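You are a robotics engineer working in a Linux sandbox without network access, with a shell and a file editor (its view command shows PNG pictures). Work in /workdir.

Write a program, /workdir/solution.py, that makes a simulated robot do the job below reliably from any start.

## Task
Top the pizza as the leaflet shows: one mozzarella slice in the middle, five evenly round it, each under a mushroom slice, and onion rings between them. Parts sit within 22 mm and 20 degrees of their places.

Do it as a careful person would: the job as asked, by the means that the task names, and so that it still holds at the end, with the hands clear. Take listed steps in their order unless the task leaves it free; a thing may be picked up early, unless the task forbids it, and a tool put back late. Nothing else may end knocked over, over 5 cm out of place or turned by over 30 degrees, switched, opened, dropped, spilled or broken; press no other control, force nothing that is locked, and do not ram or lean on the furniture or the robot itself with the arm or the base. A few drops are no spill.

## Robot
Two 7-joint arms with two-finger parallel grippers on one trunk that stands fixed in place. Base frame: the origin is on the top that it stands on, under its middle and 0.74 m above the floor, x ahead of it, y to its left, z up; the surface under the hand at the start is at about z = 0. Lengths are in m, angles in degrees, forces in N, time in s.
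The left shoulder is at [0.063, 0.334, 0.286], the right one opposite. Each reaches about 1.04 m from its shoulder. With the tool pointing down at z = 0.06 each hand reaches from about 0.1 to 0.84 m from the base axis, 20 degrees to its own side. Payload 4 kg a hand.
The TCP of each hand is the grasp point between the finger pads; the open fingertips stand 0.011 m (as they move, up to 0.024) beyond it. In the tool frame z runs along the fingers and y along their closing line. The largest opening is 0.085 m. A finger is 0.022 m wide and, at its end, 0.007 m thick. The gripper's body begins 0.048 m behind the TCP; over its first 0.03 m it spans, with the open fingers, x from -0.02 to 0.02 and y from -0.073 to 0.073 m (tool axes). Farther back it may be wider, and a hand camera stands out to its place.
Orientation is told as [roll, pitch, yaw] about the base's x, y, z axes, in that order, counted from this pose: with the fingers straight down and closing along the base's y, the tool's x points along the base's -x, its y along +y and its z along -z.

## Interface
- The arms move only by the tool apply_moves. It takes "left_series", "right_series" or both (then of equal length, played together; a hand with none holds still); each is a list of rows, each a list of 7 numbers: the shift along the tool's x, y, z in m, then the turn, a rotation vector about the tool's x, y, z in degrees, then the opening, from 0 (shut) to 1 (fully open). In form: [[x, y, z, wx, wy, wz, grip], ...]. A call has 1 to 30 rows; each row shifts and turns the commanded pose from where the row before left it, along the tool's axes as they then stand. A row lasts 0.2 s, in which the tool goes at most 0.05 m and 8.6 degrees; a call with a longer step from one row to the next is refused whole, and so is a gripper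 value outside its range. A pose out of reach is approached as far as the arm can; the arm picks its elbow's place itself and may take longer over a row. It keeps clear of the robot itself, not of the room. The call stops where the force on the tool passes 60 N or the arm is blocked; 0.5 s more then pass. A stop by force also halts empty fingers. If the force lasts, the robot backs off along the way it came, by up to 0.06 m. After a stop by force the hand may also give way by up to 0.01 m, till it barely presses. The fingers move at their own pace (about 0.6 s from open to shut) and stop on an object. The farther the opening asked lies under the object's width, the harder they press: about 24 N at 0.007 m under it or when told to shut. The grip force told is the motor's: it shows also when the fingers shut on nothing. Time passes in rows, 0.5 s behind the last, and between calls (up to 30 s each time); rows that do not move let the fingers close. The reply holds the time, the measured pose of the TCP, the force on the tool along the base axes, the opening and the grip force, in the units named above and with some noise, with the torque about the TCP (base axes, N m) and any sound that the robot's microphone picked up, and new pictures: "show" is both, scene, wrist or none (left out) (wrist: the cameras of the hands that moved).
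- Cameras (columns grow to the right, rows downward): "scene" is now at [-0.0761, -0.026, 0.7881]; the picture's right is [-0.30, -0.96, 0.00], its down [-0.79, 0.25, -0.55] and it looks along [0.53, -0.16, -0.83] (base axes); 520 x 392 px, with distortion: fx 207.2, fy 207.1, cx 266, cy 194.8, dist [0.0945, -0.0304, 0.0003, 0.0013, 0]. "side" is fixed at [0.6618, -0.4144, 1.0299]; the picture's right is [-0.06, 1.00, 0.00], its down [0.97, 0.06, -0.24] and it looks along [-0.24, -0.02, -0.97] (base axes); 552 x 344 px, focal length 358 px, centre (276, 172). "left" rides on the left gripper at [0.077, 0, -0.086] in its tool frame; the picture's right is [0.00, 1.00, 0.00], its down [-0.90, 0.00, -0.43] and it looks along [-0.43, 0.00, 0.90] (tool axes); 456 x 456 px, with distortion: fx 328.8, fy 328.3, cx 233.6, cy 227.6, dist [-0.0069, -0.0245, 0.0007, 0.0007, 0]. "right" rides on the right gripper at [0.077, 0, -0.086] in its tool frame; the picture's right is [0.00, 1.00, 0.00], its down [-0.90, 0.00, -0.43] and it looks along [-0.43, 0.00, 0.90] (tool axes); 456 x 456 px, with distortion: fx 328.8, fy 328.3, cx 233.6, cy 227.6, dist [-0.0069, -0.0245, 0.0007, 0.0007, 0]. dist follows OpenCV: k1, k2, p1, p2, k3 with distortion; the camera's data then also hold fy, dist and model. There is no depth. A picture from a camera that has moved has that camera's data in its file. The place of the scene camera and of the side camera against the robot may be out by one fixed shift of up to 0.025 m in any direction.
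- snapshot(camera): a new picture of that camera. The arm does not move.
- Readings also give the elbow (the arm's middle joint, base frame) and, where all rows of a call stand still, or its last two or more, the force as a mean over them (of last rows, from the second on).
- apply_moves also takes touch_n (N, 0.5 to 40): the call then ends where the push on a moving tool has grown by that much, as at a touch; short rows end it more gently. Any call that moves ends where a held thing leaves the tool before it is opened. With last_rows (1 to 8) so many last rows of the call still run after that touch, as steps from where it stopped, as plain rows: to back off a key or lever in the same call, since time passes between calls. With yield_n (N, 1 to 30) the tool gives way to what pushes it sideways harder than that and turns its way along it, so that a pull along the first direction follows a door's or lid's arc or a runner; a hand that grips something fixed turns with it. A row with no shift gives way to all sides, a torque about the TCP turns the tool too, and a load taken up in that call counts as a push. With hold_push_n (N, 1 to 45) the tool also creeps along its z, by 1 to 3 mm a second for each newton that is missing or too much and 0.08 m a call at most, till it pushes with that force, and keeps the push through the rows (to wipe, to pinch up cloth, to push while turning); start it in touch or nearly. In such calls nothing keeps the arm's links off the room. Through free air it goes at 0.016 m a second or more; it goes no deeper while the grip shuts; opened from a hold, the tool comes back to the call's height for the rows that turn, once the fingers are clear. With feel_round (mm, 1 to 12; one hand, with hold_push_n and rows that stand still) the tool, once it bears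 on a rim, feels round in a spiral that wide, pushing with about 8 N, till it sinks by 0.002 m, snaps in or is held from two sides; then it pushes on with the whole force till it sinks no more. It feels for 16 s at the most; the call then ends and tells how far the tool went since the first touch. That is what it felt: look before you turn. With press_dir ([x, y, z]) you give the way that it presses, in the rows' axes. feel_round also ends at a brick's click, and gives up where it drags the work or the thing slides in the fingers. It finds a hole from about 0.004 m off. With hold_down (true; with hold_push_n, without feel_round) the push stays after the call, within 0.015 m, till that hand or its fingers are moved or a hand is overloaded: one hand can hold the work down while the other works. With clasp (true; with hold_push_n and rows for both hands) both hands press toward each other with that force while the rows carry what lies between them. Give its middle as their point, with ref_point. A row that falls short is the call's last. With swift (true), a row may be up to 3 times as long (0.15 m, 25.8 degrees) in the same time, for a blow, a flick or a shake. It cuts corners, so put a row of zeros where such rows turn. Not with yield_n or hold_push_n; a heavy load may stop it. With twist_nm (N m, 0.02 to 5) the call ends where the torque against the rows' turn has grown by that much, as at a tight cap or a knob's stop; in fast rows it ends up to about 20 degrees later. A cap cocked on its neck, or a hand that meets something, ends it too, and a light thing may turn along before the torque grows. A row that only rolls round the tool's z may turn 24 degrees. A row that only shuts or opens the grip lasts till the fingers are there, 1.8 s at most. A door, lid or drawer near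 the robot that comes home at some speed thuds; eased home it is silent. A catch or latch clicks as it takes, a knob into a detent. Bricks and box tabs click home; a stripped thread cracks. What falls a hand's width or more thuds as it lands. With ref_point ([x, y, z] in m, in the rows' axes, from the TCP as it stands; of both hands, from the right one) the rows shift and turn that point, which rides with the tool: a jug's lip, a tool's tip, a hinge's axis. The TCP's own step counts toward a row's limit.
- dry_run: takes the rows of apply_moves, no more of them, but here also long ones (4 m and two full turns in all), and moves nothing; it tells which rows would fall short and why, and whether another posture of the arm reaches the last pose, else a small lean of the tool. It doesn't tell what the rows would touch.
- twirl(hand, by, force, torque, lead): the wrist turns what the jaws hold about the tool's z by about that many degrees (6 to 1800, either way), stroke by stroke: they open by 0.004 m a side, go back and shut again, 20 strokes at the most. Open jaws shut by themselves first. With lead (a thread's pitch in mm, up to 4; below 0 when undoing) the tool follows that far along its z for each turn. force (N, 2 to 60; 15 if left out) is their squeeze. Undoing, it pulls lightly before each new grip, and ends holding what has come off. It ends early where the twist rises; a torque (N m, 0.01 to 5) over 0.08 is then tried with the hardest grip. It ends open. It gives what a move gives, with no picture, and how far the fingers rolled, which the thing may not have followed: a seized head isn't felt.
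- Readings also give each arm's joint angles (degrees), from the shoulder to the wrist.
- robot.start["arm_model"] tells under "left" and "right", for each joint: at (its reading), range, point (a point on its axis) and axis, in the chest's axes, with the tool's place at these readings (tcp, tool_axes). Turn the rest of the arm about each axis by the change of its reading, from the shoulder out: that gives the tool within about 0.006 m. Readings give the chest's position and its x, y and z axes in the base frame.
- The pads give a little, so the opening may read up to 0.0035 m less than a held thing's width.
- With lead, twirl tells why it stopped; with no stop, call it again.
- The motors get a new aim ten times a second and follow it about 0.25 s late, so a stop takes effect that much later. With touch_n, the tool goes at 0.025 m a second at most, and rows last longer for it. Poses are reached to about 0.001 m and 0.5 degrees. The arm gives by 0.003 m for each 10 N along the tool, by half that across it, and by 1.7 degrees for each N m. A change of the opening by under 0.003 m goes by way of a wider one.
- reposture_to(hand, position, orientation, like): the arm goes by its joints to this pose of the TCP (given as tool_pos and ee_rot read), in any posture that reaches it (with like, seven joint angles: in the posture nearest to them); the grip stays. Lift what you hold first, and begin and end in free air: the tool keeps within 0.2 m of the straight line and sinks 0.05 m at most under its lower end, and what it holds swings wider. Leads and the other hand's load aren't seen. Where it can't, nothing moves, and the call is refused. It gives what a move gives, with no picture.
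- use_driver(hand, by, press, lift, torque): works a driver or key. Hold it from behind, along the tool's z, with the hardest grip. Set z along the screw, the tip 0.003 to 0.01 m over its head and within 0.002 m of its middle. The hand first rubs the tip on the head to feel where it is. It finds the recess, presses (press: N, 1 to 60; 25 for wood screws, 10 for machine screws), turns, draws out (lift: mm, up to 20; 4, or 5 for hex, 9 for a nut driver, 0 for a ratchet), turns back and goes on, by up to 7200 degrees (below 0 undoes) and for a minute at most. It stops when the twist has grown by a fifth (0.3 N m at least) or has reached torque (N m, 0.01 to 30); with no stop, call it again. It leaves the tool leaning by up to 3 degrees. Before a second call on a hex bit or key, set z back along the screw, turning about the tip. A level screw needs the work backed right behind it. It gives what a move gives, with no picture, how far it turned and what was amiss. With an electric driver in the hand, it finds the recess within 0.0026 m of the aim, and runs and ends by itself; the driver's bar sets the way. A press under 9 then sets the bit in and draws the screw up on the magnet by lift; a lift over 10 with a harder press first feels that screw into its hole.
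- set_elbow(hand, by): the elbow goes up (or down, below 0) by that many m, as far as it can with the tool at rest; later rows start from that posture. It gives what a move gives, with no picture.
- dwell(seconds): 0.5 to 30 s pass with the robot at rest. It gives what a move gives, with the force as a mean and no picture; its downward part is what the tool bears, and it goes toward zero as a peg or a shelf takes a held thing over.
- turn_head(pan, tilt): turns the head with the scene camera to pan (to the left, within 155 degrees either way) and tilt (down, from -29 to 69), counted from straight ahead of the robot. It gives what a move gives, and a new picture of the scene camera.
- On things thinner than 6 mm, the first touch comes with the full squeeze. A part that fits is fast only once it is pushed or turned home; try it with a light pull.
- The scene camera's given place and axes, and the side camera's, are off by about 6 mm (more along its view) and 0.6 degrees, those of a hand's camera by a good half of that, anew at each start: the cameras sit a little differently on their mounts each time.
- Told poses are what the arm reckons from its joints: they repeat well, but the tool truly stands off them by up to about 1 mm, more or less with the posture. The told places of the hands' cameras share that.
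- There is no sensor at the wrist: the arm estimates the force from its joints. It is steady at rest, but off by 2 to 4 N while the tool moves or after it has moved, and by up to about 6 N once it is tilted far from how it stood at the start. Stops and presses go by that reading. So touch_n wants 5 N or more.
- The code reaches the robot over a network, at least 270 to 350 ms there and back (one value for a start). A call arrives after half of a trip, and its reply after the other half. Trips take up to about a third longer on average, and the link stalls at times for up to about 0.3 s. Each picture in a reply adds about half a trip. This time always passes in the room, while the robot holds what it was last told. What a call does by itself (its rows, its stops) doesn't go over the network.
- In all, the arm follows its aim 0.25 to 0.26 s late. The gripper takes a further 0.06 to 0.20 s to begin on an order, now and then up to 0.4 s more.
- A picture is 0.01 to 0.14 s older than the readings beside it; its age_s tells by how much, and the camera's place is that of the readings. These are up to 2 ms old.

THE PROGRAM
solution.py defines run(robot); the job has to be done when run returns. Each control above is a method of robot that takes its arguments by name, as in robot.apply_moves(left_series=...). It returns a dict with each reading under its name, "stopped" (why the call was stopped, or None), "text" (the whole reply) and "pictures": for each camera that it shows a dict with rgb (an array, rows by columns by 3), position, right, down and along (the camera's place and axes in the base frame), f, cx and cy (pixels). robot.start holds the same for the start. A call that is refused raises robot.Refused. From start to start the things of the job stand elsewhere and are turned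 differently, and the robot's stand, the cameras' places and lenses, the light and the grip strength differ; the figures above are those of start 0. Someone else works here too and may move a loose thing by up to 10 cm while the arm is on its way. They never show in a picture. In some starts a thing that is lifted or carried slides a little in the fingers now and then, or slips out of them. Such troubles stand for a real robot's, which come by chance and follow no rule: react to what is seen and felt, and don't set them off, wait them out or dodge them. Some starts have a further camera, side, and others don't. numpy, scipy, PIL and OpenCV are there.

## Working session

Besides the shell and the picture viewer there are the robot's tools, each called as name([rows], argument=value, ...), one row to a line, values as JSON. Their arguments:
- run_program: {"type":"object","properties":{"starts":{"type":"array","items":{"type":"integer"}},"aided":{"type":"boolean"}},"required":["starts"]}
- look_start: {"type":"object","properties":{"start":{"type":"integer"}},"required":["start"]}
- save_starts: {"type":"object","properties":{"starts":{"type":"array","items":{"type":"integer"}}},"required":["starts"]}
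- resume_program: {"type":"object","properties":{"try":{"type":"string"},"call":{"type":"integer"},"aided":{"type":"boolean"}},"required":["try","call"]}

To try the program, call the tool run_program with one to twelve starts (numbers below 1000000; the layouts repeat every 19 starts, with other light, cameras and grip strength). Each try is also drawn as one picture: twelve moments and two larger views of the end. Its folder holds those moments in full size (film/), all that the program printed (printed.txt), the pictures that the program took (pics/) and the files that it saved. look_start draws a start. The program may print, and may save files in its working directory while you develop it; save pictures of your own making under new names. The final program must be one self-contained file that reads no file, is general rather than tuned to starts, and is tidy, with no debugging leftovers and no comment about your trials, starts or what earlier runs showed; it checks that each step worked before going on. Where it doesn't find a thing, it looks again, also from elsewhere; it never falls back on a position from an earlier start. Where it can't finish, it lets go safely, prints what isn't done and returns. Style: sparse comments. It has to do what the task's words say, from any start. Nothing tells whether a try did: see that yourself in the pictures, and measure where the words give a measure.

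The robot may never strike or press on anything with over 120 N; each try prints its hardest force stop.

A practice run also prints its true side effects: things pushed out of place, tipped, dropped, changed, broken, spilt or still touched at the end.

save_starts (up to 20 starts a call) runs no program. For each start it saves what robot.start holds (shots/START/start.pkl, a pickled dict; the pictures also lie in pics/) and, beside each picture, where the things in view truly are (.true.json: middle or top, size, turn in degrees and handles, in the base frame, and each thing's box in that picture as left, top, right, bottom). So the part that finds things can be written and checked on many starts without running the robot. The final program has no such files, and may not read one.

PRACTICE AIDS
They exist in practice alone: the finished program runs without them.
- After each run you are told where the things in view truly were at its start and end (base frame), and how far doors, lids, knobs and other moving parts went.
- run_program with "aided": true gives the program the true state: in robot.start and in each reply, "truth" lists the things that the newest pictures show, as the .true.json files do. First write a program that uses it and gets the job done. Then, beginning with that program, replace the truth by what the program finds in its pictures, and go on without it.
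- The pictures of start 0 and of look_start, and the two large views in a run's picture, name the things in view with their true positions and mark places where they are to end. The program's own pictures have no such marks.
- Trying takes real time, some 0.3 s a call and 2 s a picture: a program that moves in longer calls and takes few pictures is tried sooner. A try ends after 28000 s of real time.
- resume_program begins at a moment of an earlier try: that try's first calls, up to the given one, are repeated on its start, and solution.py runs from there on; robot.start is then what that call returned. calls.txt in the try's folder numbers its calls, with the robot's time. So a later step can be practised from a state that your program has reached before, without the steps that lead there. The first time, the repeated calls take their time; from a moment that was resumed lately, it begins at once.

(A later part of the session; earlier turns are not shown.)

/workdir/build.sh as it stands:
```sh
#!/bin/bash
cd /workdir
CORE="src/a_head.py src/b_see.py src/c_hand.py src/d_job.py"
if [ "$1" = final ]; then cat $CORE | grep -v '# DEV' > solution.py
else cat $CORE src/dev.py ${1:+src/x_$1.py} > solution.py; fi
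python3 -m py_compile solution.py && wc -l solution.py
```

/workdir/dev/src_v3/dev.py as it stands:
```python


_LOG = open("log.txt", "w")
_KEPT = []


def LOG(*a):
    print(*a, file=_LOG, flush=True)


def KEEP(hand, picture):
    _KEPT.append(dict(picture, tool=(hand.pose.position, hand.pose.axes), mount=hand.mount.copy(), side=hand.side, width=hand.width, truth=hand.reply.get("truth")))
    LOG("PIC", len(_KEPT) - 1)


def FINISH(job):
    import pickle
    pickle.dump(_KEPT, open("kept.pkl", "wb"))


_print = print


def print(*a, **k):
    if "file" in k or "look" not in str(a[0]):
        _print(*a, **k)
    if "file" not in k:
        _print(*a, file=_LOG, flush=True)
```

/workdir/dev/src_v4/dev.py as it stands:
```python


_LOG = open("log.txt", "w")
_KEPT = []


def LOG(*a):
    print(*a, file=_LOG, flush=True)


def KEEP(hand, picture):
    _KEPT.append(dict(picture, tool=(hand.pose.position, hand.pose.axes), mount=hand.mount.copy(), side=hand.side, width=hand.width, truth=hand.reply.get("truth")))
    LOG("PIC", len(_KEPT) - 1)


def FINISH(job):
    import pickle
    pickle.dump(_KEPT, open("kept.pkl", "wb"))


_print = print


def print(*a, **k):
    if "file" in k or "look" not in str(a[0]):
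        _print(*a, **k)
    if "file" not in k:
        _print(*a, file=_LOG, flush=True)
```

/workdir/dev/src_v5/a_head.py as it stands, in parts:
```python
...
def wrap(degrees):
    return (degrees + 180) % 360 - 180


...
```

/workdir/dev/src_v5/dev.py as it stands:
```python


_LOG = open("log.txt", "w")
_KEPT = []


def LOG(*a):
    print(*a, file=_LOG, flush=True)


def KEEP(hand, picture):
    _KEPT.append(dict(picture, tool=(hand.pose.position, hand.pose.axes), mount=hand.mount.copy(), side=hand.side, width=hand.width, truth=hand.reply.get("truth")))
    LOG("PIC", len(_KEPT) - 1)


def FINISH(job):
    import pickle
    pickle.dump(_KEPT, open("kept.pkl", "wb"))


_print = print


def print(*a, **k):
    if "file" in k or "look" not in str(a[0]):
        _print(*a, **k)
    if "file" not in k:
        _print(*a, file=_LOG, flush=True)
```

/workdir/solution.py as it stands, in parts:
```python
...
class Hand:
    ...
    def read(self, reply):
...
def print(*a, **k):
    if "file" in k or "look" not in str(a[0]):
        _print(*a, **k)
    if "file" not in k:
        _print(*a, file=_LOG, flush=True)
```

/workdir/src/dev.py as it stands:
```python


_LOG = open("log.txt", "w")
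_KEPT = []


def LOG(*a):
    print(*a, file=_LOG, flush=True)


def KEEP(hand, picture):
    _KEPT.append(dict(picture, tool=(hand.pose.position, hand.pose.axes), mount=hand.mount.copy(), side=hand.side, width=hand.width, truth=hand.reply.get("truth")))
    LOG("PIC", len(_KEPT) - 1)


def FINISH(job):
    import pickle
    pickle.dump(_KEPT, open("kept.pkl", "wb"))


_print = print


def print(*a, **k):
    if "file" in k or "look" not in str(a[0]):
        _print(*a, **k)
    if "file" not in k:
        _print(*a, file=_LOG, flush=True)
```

```bash
cd /workdir && ./build.sh final && (python3 -m pyflakes solution.py || true); grep -n "LOG\|KEEP\|FINISH\|open(\|pickle\|truth\|DEV" solution.py; grep -n "#" solution.py | grep -v "# -----" ; awk 'length>130' solution.py | wc -l; python3 - <<'E'
import ast,re,collections
src=open('/workdir/solution.py').read()
t=ast.parse(src)
names=collections.Counter(re.findall(r'[A-Za-z_]\w*',src))
for n in ast.walk(t):
    if isinstance(n,(ast.FunctionDef,ast.ClassDef)) and names[n.name]<2: print('unused def',n.name)
    if isinstance(n,ast.FunctionDef):
        st={x.id for x in ast.walk(n) if isinstance(x,ast.Name) and isinstance(x.ctx,ast.Store)}|{a.arg for a in n.args.args}
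        ld={x.id for x in ast.walk(n) if isinstance(x,ast.Name) and isinstance(x.ctx,ast.Load)}
        if st-ld-{'_','self'}: print(n.name,st-ld-{'_','self'})
for n in t.body:
    if isinstance(n,ast.Assign):
        for x in ast.walk(n):
            if isinstance(x,ast.Name) and isinstance(x.ctx,ast.Store) and names[x.id]<2: print('unused',x.id)
attrs=collections.Counter(x.attr for x in ast.walk(t) if isinstance(x,ast.Attribute) and isinstance(x.ctx,ast.Load))
for x in ast.walk(t):
    if isinstance(x,ast.Attribute) and isinstance(x.ctx,ast.Store) and not attrs[x.attr]: print('attr',x.attr)
E
```

```text
1379 solution.py
14:# Sizes of the things, in m.
94:    shorter: float    # by how much it is smaller along its y than along its x
95:    turns: int        # templates tried in a search
96:    spare: float      # opening over its width, to come down round it
97:    pinch: float      # opening under its width, to hold it
98:    tip_gap: float    # fingertips above its underside
104:# The mushroom is soft: its pinch is firm enough to stall the fingers and too light to dent it.
114:    top: np.ndarray   # middle of the upper face
117:    measured: bool = False  # its height and slant were seen, not assumed
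393:    foot: np.ndarray  # middle of its lower edge
394:    facing: float     # the way that its reader looks, in degrees
467:    twist: float      # the wrist's winding: 0 with the camera on the side away from the shoulder
678:SURE = 0.68           # least score of a part that counts as seen
679:LOOK_FROM = 0.23      # TCP's distance from what it surveys
680:CLOSE_VIEW = 0.09     # half the side of what a close look covers
692:    angle: float      # from the far side of the pizza, as the leaflet's reader sees it
710:    angle: float      # of the grip, in the part's own axes
711:    spin: float       # of a ring in its slot
735:        self.sides = []       # from where the hands' cameras have looked
1237:            if kind is MUSHROOM:  # fingers that shut straight after opening touch most gently
1
unused def run
python3.13: No module named pyflakes
```

run_program(starts=[100,101,102,103,104,105,106,107,108,109], aided=false)

```text
start 100: the program ran to its end; ended at 472 s after 204 calls; force stops 0; side effects: none; picture: runs/031_start100/film.png
truly, at the start (base frame, m): pizza base middle [0.443, -0.231, 0.008], turned -46.0 degrees; mozzarella slice middle [0.147, -0.066, 0.017], turned 157.0 degrees; mozzarella slice middle [0.212, -0.125, 0.017], turned -136.0 degrees; mozzarella slice middle [0.208, 0.001, 0.017], turned -69.0 degrees; mozzarella slice middle [0.272, -0.059, 0.017], turned -2.0 degrees; mozzarella slice middle [0.269, 0.067, 0.017], turned 65.0 degrees; mozzarella slice middle [0.333, 0.007, 0.017], turned 132.0 degrees; mushroom slice middle [0.526, -0.438, 0.017], turned 155.0 degrees; mushroom slice middle [0.574, -0.486, 0.017], turned -138.0 degrees; mushroom slice middle [0.622, -0.535, 0.017], turned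 -71.0 degrees; mushroom slice middle [0.577, -0.388, 0.017], turned -4.0 degrees; mushroom slice middle [0.626, -0.436, 0.017], turned 63.0 degrees; onion ring middle [0.628, -0.337, 0.017], turned 155.0 degrees; onion ring middle [0.676, -0.385, 0.017], turned -138.0 degrees; onion ring middle [0.724, -0.433, 0.017], turned -71.0 degrees; onion ring middle [0.679, -0.286, 0.017], turned -4.0 degrees
truly, at the end (base frame, m): pizza base middle [0.443, -0.231, 0.008], turned -46.0 degrees; mozzarella slice middle [0.43, -0.304, 0.015], turned -48.0 degrees; mozzarella slice middle [0.408, -0.164, 0.015], turned -43.0 degrees; mozzarella slice middle [0.494, -0.177, 0.015], turned -41.0 degrees; mozzarella slice middle [0.441, -0.23, 0.015], turned -44.0 degrees; mozzarella slice middle [0.367, -0.242, 0.015], turned -43.0 degrees; mozzarella slice middle [0.509, -0.263, 0.015], turned -41.0 degrees; mushroom slice middle [0.431, -0.304, 0.024], turned 171.0 degrees; mushroom slice middle [0.509, -0.264, 0.024], turned -116.0 degrees; mushroom slice middle [0.495, -0.177, 0.024], turned -45.0 degrees; mushroom slice middle [0.408, -0.165, 0.024], turned 27.0 degrees; mushroom slice middle [0.368, -0.243, 0.024], turned 99.0 degrees; onion ring middle [0.358, -0.187, 0.015], turned -170.0 degrees; onion ring middle [0.375, -0.3, 0.015], turned -152.0 degrees; onion ring middle [0.457, -0.136, 0.015], turned -49.0 degrees; onion ring middle [0.537, -0.215, 0.015], turned 19.0 degrees
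The pizza is topped.

start 101: the program ran to its end; ended at 491 s after 212 calls; force stops 0; side effects: none; picture: runs/031_start101/film.png
truly, at the start (base frame, m): pizza base middle [0.354, 0.031, 0.008], turned -93.0 degrees; mozzarella slice middle [0.258, 0.354, 0.017], turned 108.0 degrees; mozzarella slice middle [0.256, 0.266, 0.017], turned 175.0 degrees; mozzarella slice middle [0.348, 0.352, 0.017], turned -118.0 degrees; mozzarella slice middle [0.346, 0.264, 0.017], turned -51.0 degrees; mozzarella slice middle [0.438, 0.349, 0.017], turned 16.0 degrees; mozzarella slice middle [0.435, 0.261, 0.017], turned 83.0 degrees; mushroom slice middle [0.265, -0.19, 0.017], turned 109.0 degrees; mushroom slice middle [0.263, -0.258, 0.017], turned 176.0 degrees; mushroom slice middle [0.261, -0.326, 0.017], turned -117.0 degrees; mushroom slice middle [0.336, -0.193, 0.017], turned -50.0 degrees; mushroom slice middle [0.335, -0.261, 0.017], turned 17.0 degrees; onion ring middle [0.409, -0.194, 0.017], turned 109.0 degrees; onion ring middle [0.407, -0.262, 0.017], turned 176.0 degrees; onion ring middle [0.405, -0.33, 0.017], turned -117.0 degrees; onion ring middle [0.481, -0.196, 0.017], turned -50.0 degrees
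truly, at the end (base frame, m): pizza base middle [0.354, 0.031, 0.008], turned -93.0 degrees; mozzarella slice middle [0.291, -0.011, 0.015], turned -96.0 degrees; mozzarella slice middle [0.378, 0.103, 0.015], turned -90.0 degrees; mozzarella slice middle [0.43, 0.03, 0.015], turned -88.0 degrees; mozzarella slice middle [0.353, 0.032, 0.015], turned -92.0 degrees; mozzarella slice middle [0.294, 0.077, 0.015], turned -87.0 degrees; mozzarella slice middle [0.376, -0.041, 0.015], turned -94.0 degrees; mushroom slice middle [0.292, -0.011, 0.024], turned 126.0 degrees; mushroom slice middle [0.376, -0.041, 0.024], turned -162.0 degrees; mushroom slice middle [0.429, 0.029, 0.024], turned -91.0 degrees; mushroom slice middle [0.379, 0.101, 0.024], turned -18.0 degrees; mushroom slice middle [0.295, 0.075, 0.024], turned 54.0 degrees; onion ring middle [0.432, 0.086, 0.015], turned 128.0 degrees; onion ring middle [0.257, 0.034, 0.015], turned -131.0 degrees; onion ring middle [0.327, 0.123, 0.015], turned -78.0 degrees; onion ring middle [0.431, -0.027, 0.015], turned -49.0 degrees
The onion ring was not found as expected; looking again.
The pizza is topped.

start 102: the program ran to its end; ended at 478 s after 203 calls; force stops 0; side effects: none; picture: runs/031_start102/film.png
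truly, at the start (base frame, m): pizza base middle [0.341, 0.032, 0.008], turned -90.0 degrees; mozzarella slice middle [0.257, 0.349, 0.017], turned 115.0 degrees; mozzarella slice middle [0.264, 0.261, 0.017], turned -178.0 degrees; mozzarella slice middle [0.347, 0.356, 0.017], turned -111.0 degrees; mozzarella slice middle [0.354, 0.269, 0.017], turned -44.0 degrees; mozzarella slice middle [0.436, 0.364, 0.017], turned 23.0 degrees; mozzarella slice middle [0.444, 0.276, 0.017], turned 90.0 degrees; mushroom slice middle [0.263, -0.182, 0.017], turned 110.0 degrees; mushroom slice middle [0.262, -0.249, 0.017], turned 177.0 degrees; mushroom slice middle [0.262, -0.318, 0.017], turned -116.0 degrees; mushroom slice middle [0.334, -0.182, 0.017], turned -49.0 degrees; mushroom slice middle [0.334, -0.25, 0.017], turned 18.0 degrees; onion ring middle [0.406, -0.182, 0.017], turned 110.0 degrees; onion ring middle [0.406, -0.25, 0.017], turned 177.0 degrees; onion ring middle [0.406, -0.318, 0.017], turned -116.0 degrees; onion ring middle [0.478, -0.182, 0.017], turned -49.0 degrees
truly, at the end (base frame, m): pizza base middle [0.341, 0.032, 0.008], turned -90.0 degrees; mozzarella slice middle [0.279, -0.009, 0.015], turned -94.0 degrees; mozzarella slice middle [0.365, 0.106, 0.015], turned -87.0 degrees; mozzarella slice middle [0.418, 0.032, 0.015], turned -94.0 degrees; mozzarella slice middle [0.341, 0.032, 0.015], turned -93.0 degrees; mozzarella slice middle [0.281, 0.078, 0.015], turned -85.0 degrees; mozzarella slice middle [0.364, -0.039, 0.015], turned -96.0 degrees; mushroom slice middle [0.28, -0.012, 0.024], turned 126.0 degrees; mushroom slice middle [0.364, -0.04, 0.024], turned -162.0 degrees; mushroom slice middle [0.417, 0.032, 0.024],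 turned -90.0 degrees; mushroom slice middle [0.364, 0.102, 0.024], turned -18.0 degrees; mushroom slice middle [0.281, 0.074, 0.024], turned 54.0 degrees; onion ring middle [0.419, 0.087, 0.015], turned 131.0 degrees; onion ring middle [0.312, -0.059, 0.015], turned -169.0 degrees; onion ring middle [0.245, 0.032, 0.015], turned -54.0 degrees; onion ring middle [0.418, -0.026, 0.015], turned -40.0 degrees
The pizza is topped.

start 103: the program ran to its end; ended at 496 s after 213 calls; force stops 0; side effects: none; picture: runs/031_start103/film.png
truly, at the start (base frame, m): pizza base middle [0.354, 0.032, 0.008], turned -88.0 degrees; mozzarella slice middle [0.27, 0.352, 0.017], turned 107.0 degrees; mozzarella slice middle [0.264, 0.264, 0.017], turned 174.0 degrees; mozzarella slice middle [0.359, 0.346, 0.017], turned -119.0 degrees; mozzarella slice middle [0.354, 0.259, 0.017], turned -52.0 degrees; mozzarella slice middle [0.449, 0.341, 0.017], turned 15.0 degrees; mozzarella slice middle [0.444, 0.253, 0.017], turned 82.0 degrees; mushroom slice middle [0.263, -0.182, 0.017], turned 110.0 degrees; mushroom slice middle [0.262, -0.249, 0.017], turned 177.0 degrees; mushroom slice middle [0.262, -0.318, 0.017], turned -116.0 degrees; mushroom slice middle [0.334, -0.182, 0.017], turned -49.0 degrees; mushroom slice middle [0.334, -0.25, 0.017], turned 18.0 degrees; onion ring middle [0.406, -0.182, 0.017], turned 110.0 degrees; onion ring middle [0.406, -0.25, 0.017], turned 177.0 degrees; onion ring middle [0.406, -0.318, 0.017], turned -116.0 degrees; onion ring middle [0.478, -0.182, 0.017], turned -49.0 degrees
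truly, at the end (base frame, m): pizza base middle [0.354, 0.032, 0.008], turned -88.0 degrees; mozzarella slice middle [0.291, -0.009, 0.015], turned -97.0 degrees; mozzarella slice middle [0.379, 0.103, 0.015], turned -95.0 degrees; mozzarella slice middle [0.429, 0.028, 0.015], turned -88.0 degrees; mozzarella slice middle [0.353, 0.033, 0.015], turned -95.0 degrees; mozzarella slice middle [0.294, 0.08, 0.015], turned -95.0 degrees; mozzarella slice middle [0.375, -0.04, 0.015], turned -89.0 degrees; mushroom slice middle [0.292, -0.009, 0.024], turned 124.0 degrees; mushroom slice middle [0.374, -0.041, 0.024], turned -164.0 degrees; mushroom slice middle [0.428, 0.031, 0.024], turned -92.0 degrees; mushroom slice middle [0.378, 0.101, 0.024], turned -20.0 degrees; mushroom slice middle [0.294, 0.077, 0.024], turned 52.0 degrees; onion ring middle [0.321, -0.058, 0.015], turned 121.0 degrees; onion ring middle [0.433, 0.087, 0.015], turned -163.0 degrees; onion ring middle [0.429, -0.029, 0.015], turned -81.0 degrees; onion ring middle [0.257, 0.035, 0.015], turned -9.0 degrees
The mushroom slice was not found as expected; looking again.
The pizza is topped.

start 104: the program ran to its end; ended at 474 s after 197 calls; force stops 0; side effects: none; picture: runs/031_start104/film.png
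truly, at the start (base frame, m): pizza base middle [0.382, -0.283, 0.008], turned -45.0 degrees; mozzarella slice middle [0.094, -0.125, 0.017], turned 159.0 degrees; mozzarella slice middle [0.161, -0.182, 0.017], turned -134.0 degrees; mozzarella slice middle [0.152, -0.056, 0.017], turned -67.0 degrees; mozzarella slice middle [0.219, -0.113, 0.017], turned 0.0 degrees; mozzarella slice middle [0.211, 0.012, 0.017], turned 67.0 degrees; mozzarella slice middle [0.278, -0.045, 0.017], turned 134.0 degrees; mushroom slice middle [0.456, -0.509, 0.017], turned 155.0 degrees; mushroom slice middle [0.503, -0.557, 0.017], turned -138.0 degrees; mushroom slice middle [0.551, -0.605, 0.017], turned -71.0 degrees; mushroom slice middle [0.506, -0.459, 0.017], turned -4.0 degrees; mushroom slice middle [0.555, -0.507, 0.017], turned 63.0 degrees; onion ring middle [0.557, -0.407, 0.017], turned 155.0 degrees; onion ring middle [0.605, -0.455, 0.017], turned -138.0 degrees; onion ring middle [0.653, -0.503, 0.017], turned -71.0 degrees; onion ring middle [0.608, -0.356, 0.017], turned -4.0 degrees
truly, at the end (base frame, m): pizza base middle [0.382, -0.283, 0.008], turned -45.0 degrees; mozzarella slice middle [0.373, -0.355, 0.015], turned -47.0 degrees; mozzarella slice middle [0.348, -0.217, 0.015], turned -47.0 degrees; mozzarella slice middle [0.434, -0.229, 0.015], turned -39.0 degrees; mozzarella slice middle [0.38, -0.284, 0.015], turned -48.0 degrees; mozzarella slice middle [0.307, -0.294, 0.015], turned -49.0 degrees; mozzarella slice middle [0.448, -0.317, 0.015], turned -42.0 degrees; mushroom slice middle [0.37, -0.357, 0.024], turned 171.0 degrees; mushroom slice middle [0.449, -0.316, 0.024], turned -117.0 degrees; mushroom slice middle [0.436, -0.229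, 0.024], turned -45.0 degrees; mushroom slice middle [0.347, -0.216, 0.024], turned 27.0 degrees; mushroom slice middle [0.307, -0.296, 0.024], turned 99.0 degrees; onion ring middle [0.296, -0.239, 0.015], turned -162.0 degrees; onion ring middle [0.425, -0.368, 0.015], turned -124.0 degrees; onion ring middle [0.396, -0.188, 0.015], turned -36.0 degrees; onion ring middle [0.477, -0.268, 0.015], turned 3.0 degrees
The pizza is topped.

start 105: the program ran to its end; ended at 453 s after 196 calls; force stops 0; side effects: none; picture: runs/031_start105/film.png
truly, at the start (base frame, m): pizza base middle [0.4, -0.176, 0.008], turned -45.0 degrees; mozzarella slice middle [0.127, -0.01, 0.017], turned 156.0 degrees; mozzarella slice middle [0.191, -0.071, 0.017], turned -137.0 degrees; mozzarella slice middle [0.19, 0.055, 0.017], turned -70.0 degrees; mozzarella slice middle [0.253, -0.006, 0.017], turned -3.0 degrees; mozzarella slice middle [0.252, 0.12, 0.017], turned 64.0 degrees; mozzarella slice middle [0.315, 0.059, 0.017], turned 131.0 degrees; mushroom slice middle [0.502, -0.415, 0.017], turned 157.0 degrees; mushroom slice middle [0.551, -0.462, 0.017], turned -136.0 degrees; mushroom slice middle [0.6, -0.509, 0.017], turned -69.0 degrees; mushroom slice middle [0.551, -0.363, 0.017], turned -2.0 degrees; mushroom slice middle [0.601, -0.41, 0.017], turned 65.0 degrees; onion ring middle [0.601, -0.311, 0.017], turned 157.0 degrees; onion ring middle [0.65, -0.358, 0.017], turned -136.0 degrees; onion ring middle [0.699, -0.404, 0.017], turned -69.0 degrees; onion ring middle [0.65, -0.258, 0.017], turned -2.0 degrees
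truly, at the end (base frame, m): pizza base middle [0.4, -0.176, 0.008], turned -45.0 degrees; mozzarella slice middle [0.389, -0.249, 0.015], turned -45.0 degrees; mozzarella slice middle [0.366, -0.11, 0.015], turned -46.0 degrees; mozzarella slice middle [0.326, -0.188, 0.015], turned -45.0 degrees; mozzarella slice middle [0.397, -0.177, 0.015], turned -47.0 degrees; mozzarella slice middle [0.45, -0.123, 0.015], turned -43.0 degrees; mozzarella slice middle [0.465, -0.208, 0.015], turned -48.0 degrees; mushroom slice middle [0.389, -0.25, 0.024], turned 171.0 degrees; mushroom slice middle [0.466, -0.209, 0.024], turned -117.0 degrees; mushroom slice middle [0.452, -0.123, 0.024], turned -45.0 degrees; mushroom slice middle [0.366, -0.109, 0.024], turned 27.0 degrees; mushroom slice middle [0.326, -0.189, 0.024], turned 99.0 degrees; onion ring middle [0.332, -0.244, 0.015], turned 137.0 degrees; onion ring middle [0.445, -0.262, 0.015], turned -122.0 degrees; onion ring middle [0.414, -0.081, 0.015], turned -47.0 degrees; onion ring middle [0.496, -0.161, 0.015], turned 1.0 degrees
The pizza is topped.

start 106: the program ran to its end; ended at 518 s after 218 calls; force stops 0; side effects: none; picture: runs/031_start106/film.png
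truly, at the start (base frame, m): pizza base middle [0.43, -0.23, 0.008], turned -49.0 degrees; mozzarella slice middle [0.157, -0.056, 0.017], turned 159.0 degrees; mozzarella slice middle [0.223, -0.114, 0.017], turned -134.0 degrees; mozzarella slice middle [0.216, 0.012, 0.017], turned -67.0 degrees; mozzarella slice middle [0.282, -0.046, 0.017], turned 0.0 degrees; mozzarella slice middle [0.275, 0.08, 0.017], turned 67.0 degrees; mozzarella slice middle [0.342, 0.022, 0.017], turned 134.0 degrees; mushroom slice middle [0.532, -0.441, 0.017], turned 150.0 degrees; mushroom slice middle [0.575, -0.494, 0.017], turned -143.0 degrees; mushroom slice middle [0.618, -0.546, 0.017], turned -76.0 degrees; mushroom slice middle [0.587, -0.396, 0.017], turned -9.0 degrees; mushroom slice middle [0.631, -0.448, 0.017], turned 58.0 degrees; onion ring middle [0.642, -0.35, 0.017], turned 150.0 degrees; onion ring middle [0.686, -0.402, 0.017], turned -143.0 degrees; onion ring middle [0.729, -0.454, 0.017], turned -76.0 degrees; onion ring middle [0.697, -0.304, 0.017], turned -9.0 degrees
truly, at the end (base frame, m): pizza base middle [0.43, -0.23, 0.008], turned -49.0 degrees; mozzarella slice middle [0.416, -0.305, 0.015], turned -42.0 degrees; mozzarella slice middle [0.483, -0.178, 0.015], turned 156.0 degrees; mozzarella slice middle [0.396, -0.163, 0.015], turned -47.0 degrees; mozzarella slice middle [0.429, -0.227, 0.015], turned -49.0 degrees; mozzarella slice middle [0.355, -0.242, 0.015], turned -42.0 degrees; mozzarella slice middle [0.496, -0.265, 0.015], turned -50.0 degrees; mushroom slice middle [0.418, -0.304, 0.024], turned 171.0 degrees; mushroom slice middle [0.497, -0.265, 0.024], turned -117.0 degrees; mushroom slice middle [0.484, -0.178, 0.024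], turned -45.0 degrees; mushroom slice middle [0.396, -0.163, 0.024], turned 27.0 degrees; mushroom slice middle [0.356, -0.24, 0.024], turned 99.0 degrees; onion ring middle [0.446, -0.136, 0.015], turned 171.0 degrees; onion ring middle [0.345, -0.185, 0.015], turned -93.0 degrees; onion ring middle [0.473, -0.317, 0.015], turned -63.0 degrees; onion ring middle [0.524, -0.216, 0.015], turned 1.0 degrees
The mozzarella slice was not found as expected; looking again.
The mozzarella slice slipped out of the fingers; looking for it.
The pizza is topped.

start 107: the program ran to its end; ended at 542 s after 226 calls; force stops 0; side effects: none; picture: runs/031_start107/film.png
truly, at the start (base frame, m): pizza base middle [0.36, 0.021, 0.008], turned -90.0 degrees; mozzarella slice middle [0.284, 0.358, 0.017], turned 108.0 degrees; mozzarella slice middle [0.281, 0.27, 0.017], turned 175.0 degrees; mozzarella slice middle [0.374, 0.355, 0.017], turned -118.0 degrees; mozzarella slice middle [0.371, 0.267, 0.017], turned -51.0 degrees; mozzarella slice middle [0.464, 0.352, 0.017], turned 16.0 degrees; mozzarella slice middle [0.461, 0.264, 0.017], turned 83.0 degrees; mushroom slice middle [0.258, -0.204, 0.017], turned 113.0 degrees; mushroom slice middle [0.26, -0.272, 0.017], turned 180.0 degrees; mushroom slice middle [0.263, -0.34, 0.017], turned -113.0 degrees; mushroom slice middle [0.329, -0.202, 0.017], turned -46.0 degrees; mushroom slice middle [0.332, -0.27, 0.017], turned 21.0 degrees; onion ring middle [0.401, -0.198, 0.017], turned 113.0 degrees; onion ring middle [0.404, -0.266, 0.017], turned 180.0 degrees; onion ring middle [0.407, -0.334, 0.017], turned -113.0 degrees; onion ring middle [0.473, -0.195, 0.017], turned -46.0 degrees
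truly, at the end (base frame, m): pizza base middle [0.36, 0.021, 0.008], turned -90.0 degrees; mozzarella slice middle [0.302, -0.023, 0.015], turned -95.0 degrees; mozzarella slice middle [0.383, 0.093, 0.015], turned -95.0 degrees; mozzarella slice middle [0.435, 0.022, 0.015], turned -95.0 degrees; mozzarella slice middle [0.359, 0.022, 0.015], turned -92.0 degrees; mozzarella slice middle [0.299, 0.066, 0.015], turned -94.0 degrees; mozzarella slice middle [0.383, -0.05, 0.015], turned -84.0 degrees; mushroom slice middle [0.299, -0.023, 0.024], turned 126.0 degrees; mushroom slice middle [0.382, -0.051, 0.024], turned -162.0 degrees; mushroom slice middle [0.435, 0.02, 0.024], turned -90.0 degrees; mushroom slice middle [0.383, 0.093, 0.024], turned -18.0 degrees; mushroom slice middle [0.3, 0.065, 0.024], turned 54.0 degrees; onion ring middle [0.438, 0.077, 0.015], turned -165.0 degrees; onion ring middle [0.436, -0.037, 0.015], turned -158.0 degrees; onion ring middle [0.265, 0.022, 0.015], turned -54.0 degrees; onion ring middle [0.331, -0.07, 0.015], turned -30.0 degrees
The mushroom slice slipped out of the fingers; looking for it.
The pizza is topped.

start 108: the program ran to its end; ended at 491 s after 208 calls; force stops 0; side effects: none; picture: runs/031_start108/film.png
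truly, at the start (base frame, m): pizza base middle [0.336, -0.249, 0.008], turned -46.0 degrees; mozzarella slice middle [0.043, -0.113, 0.017], turned 155.0 degrees; mozzarella slice middle [0.105, -0.176, 0.017], turned -138.0 degrees; mozzarella slice middle [0.107, -0.05, 0.017], turned -71.0 degrees; mozzarella slice middle [0.169, -0.113, 0.017], turned -4.0 degrees; mozzarella slice middle [0.171, 0.013, 0.017], turned 63.0 degrees; mozzarella slice middle [0.233, -0.049, 0.017], turned 130.0 degrees; mushroom slice middle [0.428, -0.482, 0.017], turned 153.0 degrees; mushroom slice middle [0.474, -0.532, 0.017], turned -140.0 degrees; mushroom slice middle [0.52, -0.583, 0.017], turned -73.0 degrees; mushroom slice middle [0.481, -0.434, 0.017], turned -6.0 degrees; mushroom slice middle [0.528, -0.484, 0.017], turned 61.0 degrees; onion ring middle [0.534, -0.385, 0.017], turned 153.0 degrees; onion ring middle [0.58, -0.435, 0.017], turned -140.0 degrees; onion ring middle [0.626, -0.485, 0.017], turned -73.0 degrees; onion ring middle [0.587, -0.336, 0.017], turned -6.0 degrees
truly, at the end (base frame, m): pizza base middle [0.336, -0.249, 0.008], turned -46.0 degrees; mozzarella slice middle [0.326, -0.323, 0.015], turned -39.0 degrees; mozzarella slice middle [0.39, -0.195, 0.015], turned -46.0 degrees; mozzarella slice middle [0.303, -0.182, 0.015], turned -39.0 degrees; mozzarella slice middle [0.402, -0.284, 0.015], turned -44.0 degrees; mozzarella slice middle [0.335, -0.25, 0.015], turned -42.0 degrees; mozzarella slice middle [0.264, -0.26, 0.015], turned -38.0 degrees; mushroom slice middle [0.325, -0.322, 0.024], turned 171.0 degrees; mushroom slice middle [0.403, -0.282, 0.024], turned -117.0 degrees; mushroom slice middle [0.389, -0.196,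 0.024], turned -45.0 degrees; mushroom slice middle [0.302, -0.183, 0.024], turned 31.0 degrees; mushroom slice middle [0.262, -0.26, 0.024], turned 100.0 degrees; onion ring middle [0.251, -0.205, 0.015], turned -158.0 degrees; onion ring middle [0.431, -0.235, 0.015], turned -57.0 degrees; onion ring middle [0.351, -0.154, 0.015], turned -38.0 degrees; onion ring middle [0.267, -0.317, 0.015], turned -6.0 degrees
The mushroom slice was not found as expected; looking again.
The pizza is topped.

start 109: the program ran to its end; ended at 463 s after 199 calls; force stops 0; side effects: none; picture: runs/031_start109/film.png
truly, at the start (base frame, m): pizza base middle [0.404, -0.25, 0.008], turned -44.0 degrees; mozzarella slice middle [0.125, -0.083, 0.017], turned 153.0 degrees; mozzarella slice middle [0.185, -0.147, 0.017], turned -140.0 degrees; mozzarella slice middle [0.19, -0.021, 0.017], turned -73.0 degrees; mozzarella slice middle [0.251, -0.085, 0.017], turned -6.0 degrees; mozzarella slice middle [0.256, 0.041, 0.017], turned 61.0 degrees; mozzarella slice middle [0.316, -0.023, 0.017], turned 128.0 degrees; mushroom slice middle [0.491, -0.473, 0.017], turned 155.0 degrees; mushroom slice middle [0.538, -0.521, 0.017], turned -138.0 degrees; mushroom slice middle [0.586, -0.57, 0.017], turned -71.0 degrees; mushroom slice middle [0.542, -0.423, 0.017], turned -4.0 degrees; mushroom slice middle [0.59, -0.471, 0.017], turned 63.0 degrees; onion ring middle [0.593, -0.372, 0.017], turned 155.0 degrees; onion ring middle [0.641, -0.42, 0.017], turned -138.0 degrees; onion ring middle [0.689, -0.468, 0.017], turned -71.0 degrees; onion ring middle [0.643, -0.321, 0.017], turned -4.0 degrees
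truly, at the end (base frame, m): pizza base middle [0.404, -0.25, 0.008], turned -44.0 degrees; mozzarella slice middle [0.393, -0.326, 0.015], turned -44.0 degrees; mozzarella slice middle [0.457, -0.197, 0.015], turned -39.0 degrees; mozzarella slice middle [0.331, -0.262, 0.015], turned -40.0 degrees; mozzarella slice middle [0.402, -0.252, 0.015], turned -40.0 degrees; mozzarella slice middle [0.369, -0.184, 0.015], turned -49.0 degrees; mozzarella slice middle [0.471, -0.286, 0.015], turned -51.0 degrees; mushroom slice middle [0.393, -0.322, 0.024], turned 171.0 degrees; mushroom slice middle [0.47, -0.284, 0.024], turned -116.0 degrees; mushroom slice middle [0.458, -0.196, 0.024], turned -44.0 degrees; mushroom slice middle [0.37, -0.184, 0.024], turned 27.0 degrees; mushroom slice middle [0.331, -0.262, 0.024], turned 99.0 degrees; onion ring middle [0.42, -0.156, 0.015], turned 174.0 degrees; onion ring middle [0.448, -0.336, 0.015], turned -126.0 degrees; onion ring middle [0.319, -0.206, 0.015], turned -14.0 degrees; onion ring middle [0.499, -0.237, 0.015], turned 4.0 degrees
The pizza is topped.
```

```bash
cd /workdir && ls runs/031_start106 runs/031_start106/film | head -60; cat runs/031_start106/printed.txt; grep -rl "truly" runs/031_start106 | head
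```

```text
runs/031_start106:
calls.txt
film
film.png
pics
printed.txt
solution.py

runs/031_start106/film:
00_0s.png
01_27s.png
02_59s.png
03_90s.png
04_117s.png
05_151s.png
06_178s.png
07_226s.png
08_280s.png
09_353s.png
10_437s.png
11_518s.png
The mozzarella slice was not found as expected; looking again.
The mozzarella slice slipped out of the fingers; looking for it.
The pizza is topped.
```

View /workdir/runs/031_start106/film.png

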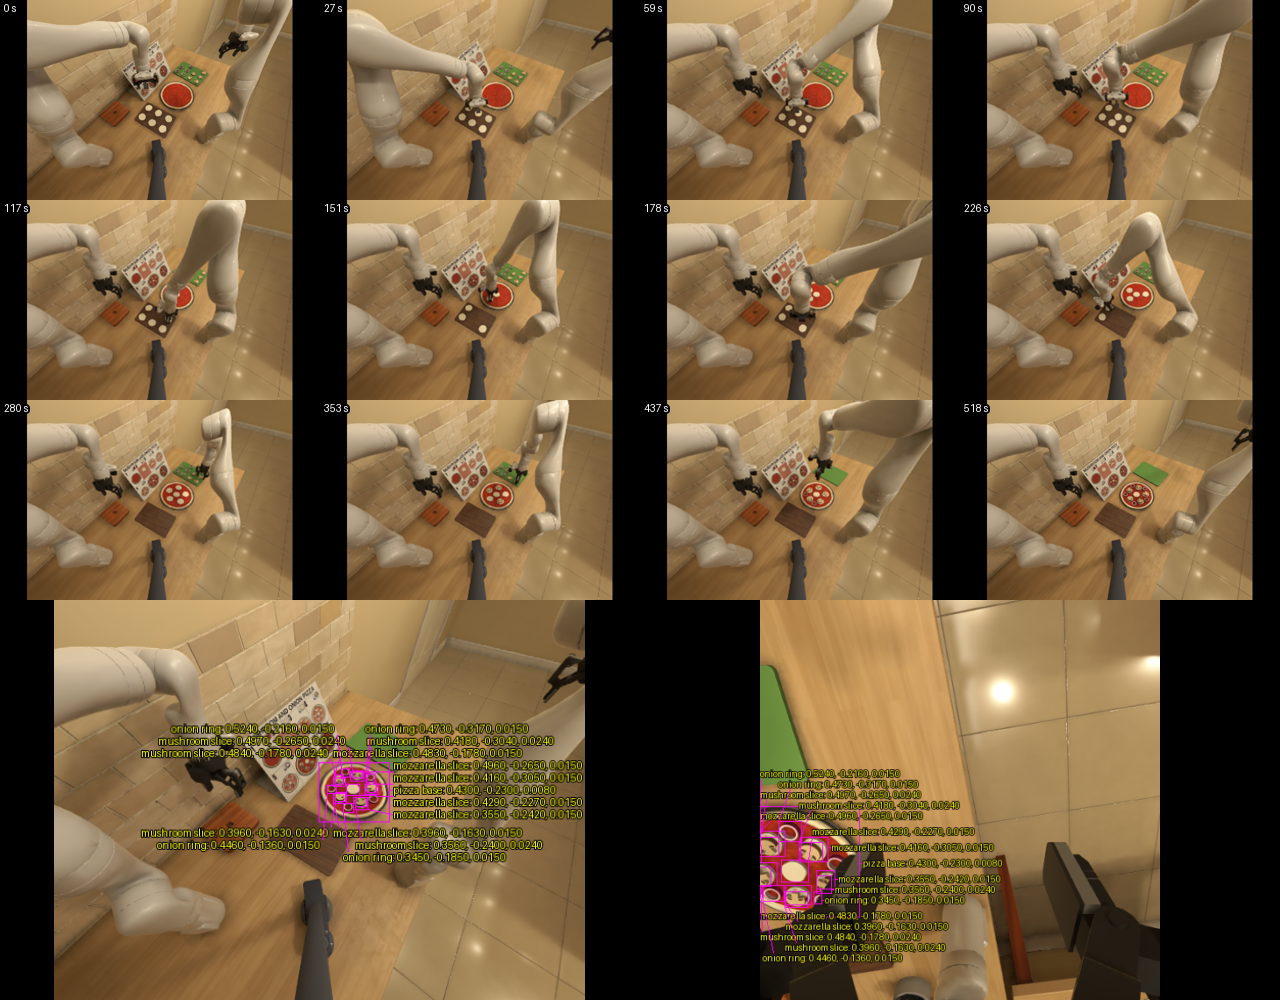

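```bash
cd /workdir && cat > dev/measure.py <<'E'
"""measure.py FILE: lines 'start px py yaw | mozz x y yaw; ... | mush ... | onion ...'"""
import sys,numpy as np
u=lambda a:np.array([np.cos(np.radians(a)),np.sin(np.radians(a))]); wrap=lambda d:(d+180)%360-180
for line in open(sys.argv[1]):
    head,*groups=line.split('|'); n,x,y,yaw=map(float,head.split()); c=np.array([x,y]); ph=yaw+90; out=[]
    for name,g,slots in zip(('mozz','mush','onion'),groups,([(0,0)]+[(75,72*i) for i in range(5)],[(75,72*i) for i in range(5)],[(96,72*i+36) for i in range(5)])):
        e=[];t=[];used=set()
        for p in g.split(';'):
            p=list(map(float,p.split())); d=[np.linalg.norm(c+r*u(ph+a)-p[:2]) for r,a in slots]; k=int(np.argmin(d)); used.add(k); e.append(d[k])
            if name=='mush': t.append(abs(wrap(p[2]-yaw-slots[k][1])))
        out.append('%s %d slots max %.1f mm'%(name,len(used),max(e))+(' %.0f deg'%max(t) if t else ''))
    print(int(n),' | '.join(out))
E
cat > dev/end031.txt <<'E'
100 443 -231 -46 | 430 -304;408 -164;494 -177;441 -230;367 -242;509 -263 | 431 -304 171;509 -264 -116;495 -177 -45;408 -165 27;368 -243 99 | 358 -187;375 -300;457 -136;537 -215
101 354 31 -93 | 291 -11;378 103;430 30;353 32;294 77;376 -41 | 292 -11 126;376 -41 -162;429 29 -91;379 101 -18;295 75 54 | 432 86;257 34;327 123;431 -27
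102 341 32 -90 | 279 -9;365 106;418 32;341 32;281 78;364 -39 | 280 -12 126;364 -40 -162;417 32 -90;364 102 -18;281 74 54 | 419 87;312 -59;245 32;418 -26
103 354 32 -88 | 291 -9;379 103;429 28;353 33;294 80;375 -40 | 292 -9 124;374 -41 -164;428 31 -92;378 101 -20;294 77 52 | 321 -58;433 87;429 -29;257 35
104 382 -283 -45 | 373 -355;348 -217;434 -229;380 -284;307 -294;448 -317 | 370 -357 171;449 -316 -117;436 -229 -45;347 -216 27;307 -296 99 | 296 -239;425 -368;396 -188;477 -268
105 400 -176 -45 | 389 -249;366 -110;326 -188;397 -177;450 -123;465 -208 | 389 -250 171;466 -209 -117;452 -123 -45;366 -109 27;326 -189 99 | 332 -244;445 -262;414 -81;496 -161
106 430 -230 -49 | 416 -305;483 -178;396 -163;429 -227;355 -242;496 -265 | 418 -304 171;497 -265 -117;484 -178 -45;396 -163 27;356 -240 99 | 446 -136;345 -185;473 -317;524 -216
107 360 21 -90 | 302 -23;383 93;435 22;359 22;299 66;383 -50 | 299 -23 126;382 -51 -162;435 20 -90;383 93 -18;300 65 54 | 438 77;436 -37;265 22;331 -70
108 336 -249 -46 | 326 -323;390 -195;303 -182;402 -284;335 -250;264 -260 | 325 -322 171;403 -282 -117;389 -196 -45;302 -183 31;262 -260 100 | 251 -205;431 -235;351 -154;267 -317
109 404 -250 -44 | 393 -326;457 -197;331 -262;402 -252;369 -184;471 -286 | 393 -322 171;470 -284 -116;458 -196 -44;370 -184 27;331 -262 99 | 420 -156;448 -336;319 -206;499 -237
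E
python3 dev/measure.py dev/end031.txt; ls runs/031_start106/pics | tail -6
cat > dev/lastsheet.py <<'E'
import sys,glob,cv2,numpy as np
ims=[]
for r in sorted(glob.glob('/workdir/runs/'+sys.argv[1]+'*')):
    f=[p for p in sorted(glob.glob(r+'/pics/*')) if p.endswith(('.png','.jpg')) and ('left' in p or 'right' in p)][-1]
    im=cv2.imread(f)[0:330,55:405].copy(); cv2.putText(im,r.split('start')[-1],(5,22),0,0.8,(0,255,255),2); ims.append(im)
while len(ims)%4: ims.append(0*ims[0])
cv2.imwrite('/tmp/last.png',np.vstack([np.hstack(ims[i:i+4]) for i in range(0,len(ims),4)]))
E
python3 dev/lastsheet.py 031
```

```text
100 mozz 6 slots max 3.5 mm | mush 5 slots max 2.7 mm 2 deg | onion 4 slots max 2.8 mm
101 mozz 6 slots max 3.5 mm | mush 5 slots max 3.3 mm 3 deg | onion 4 slots max 3.7 mm
102 mozz 6 slots max 3.4 mm | mush 5 slots max 2.2 mm 0 deg | onion 4 slots max 1.7 mm
103 mozz 6 slots max 6.6 mm | mush 5 slots max 6.2 mm 4 deg | onion 4 slots max 8.6 mm
104 mozz 6 slots max 3.4 mm | mush 5 slots max 1.6 mm 0 deg | onion 4 slots max 1.0 mm
105 mozz 6 slots max 3.2 mm | mush 5 slots max 1.3 mm 0 deg | onion 4 slots max 1.5 mm
106 mozz 6 slots max 5.5 mm | mush 5 slots max 5.1 mm 4 deg | onion 4 slots max 5.9 mm
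107 mozz 6 slots max 2.7 mm | mush 5 slots max 1.4 mm 0 deg | onion 4 slots max 2.3 mm
108 mozz 6 slots max 3.0 mm | mush 5 slots max 2.3 mm 5 deg | onion 4 slots max 1.7 mm
109 mozz 6 slots max 3.1 mm | mush 5 slots max 2.3 mm 1 deg | onion 4 slots max 3.7 mm
250_right.json
250_right.png
253_right.json
253_right.png
257_right.json
257_right.png
```

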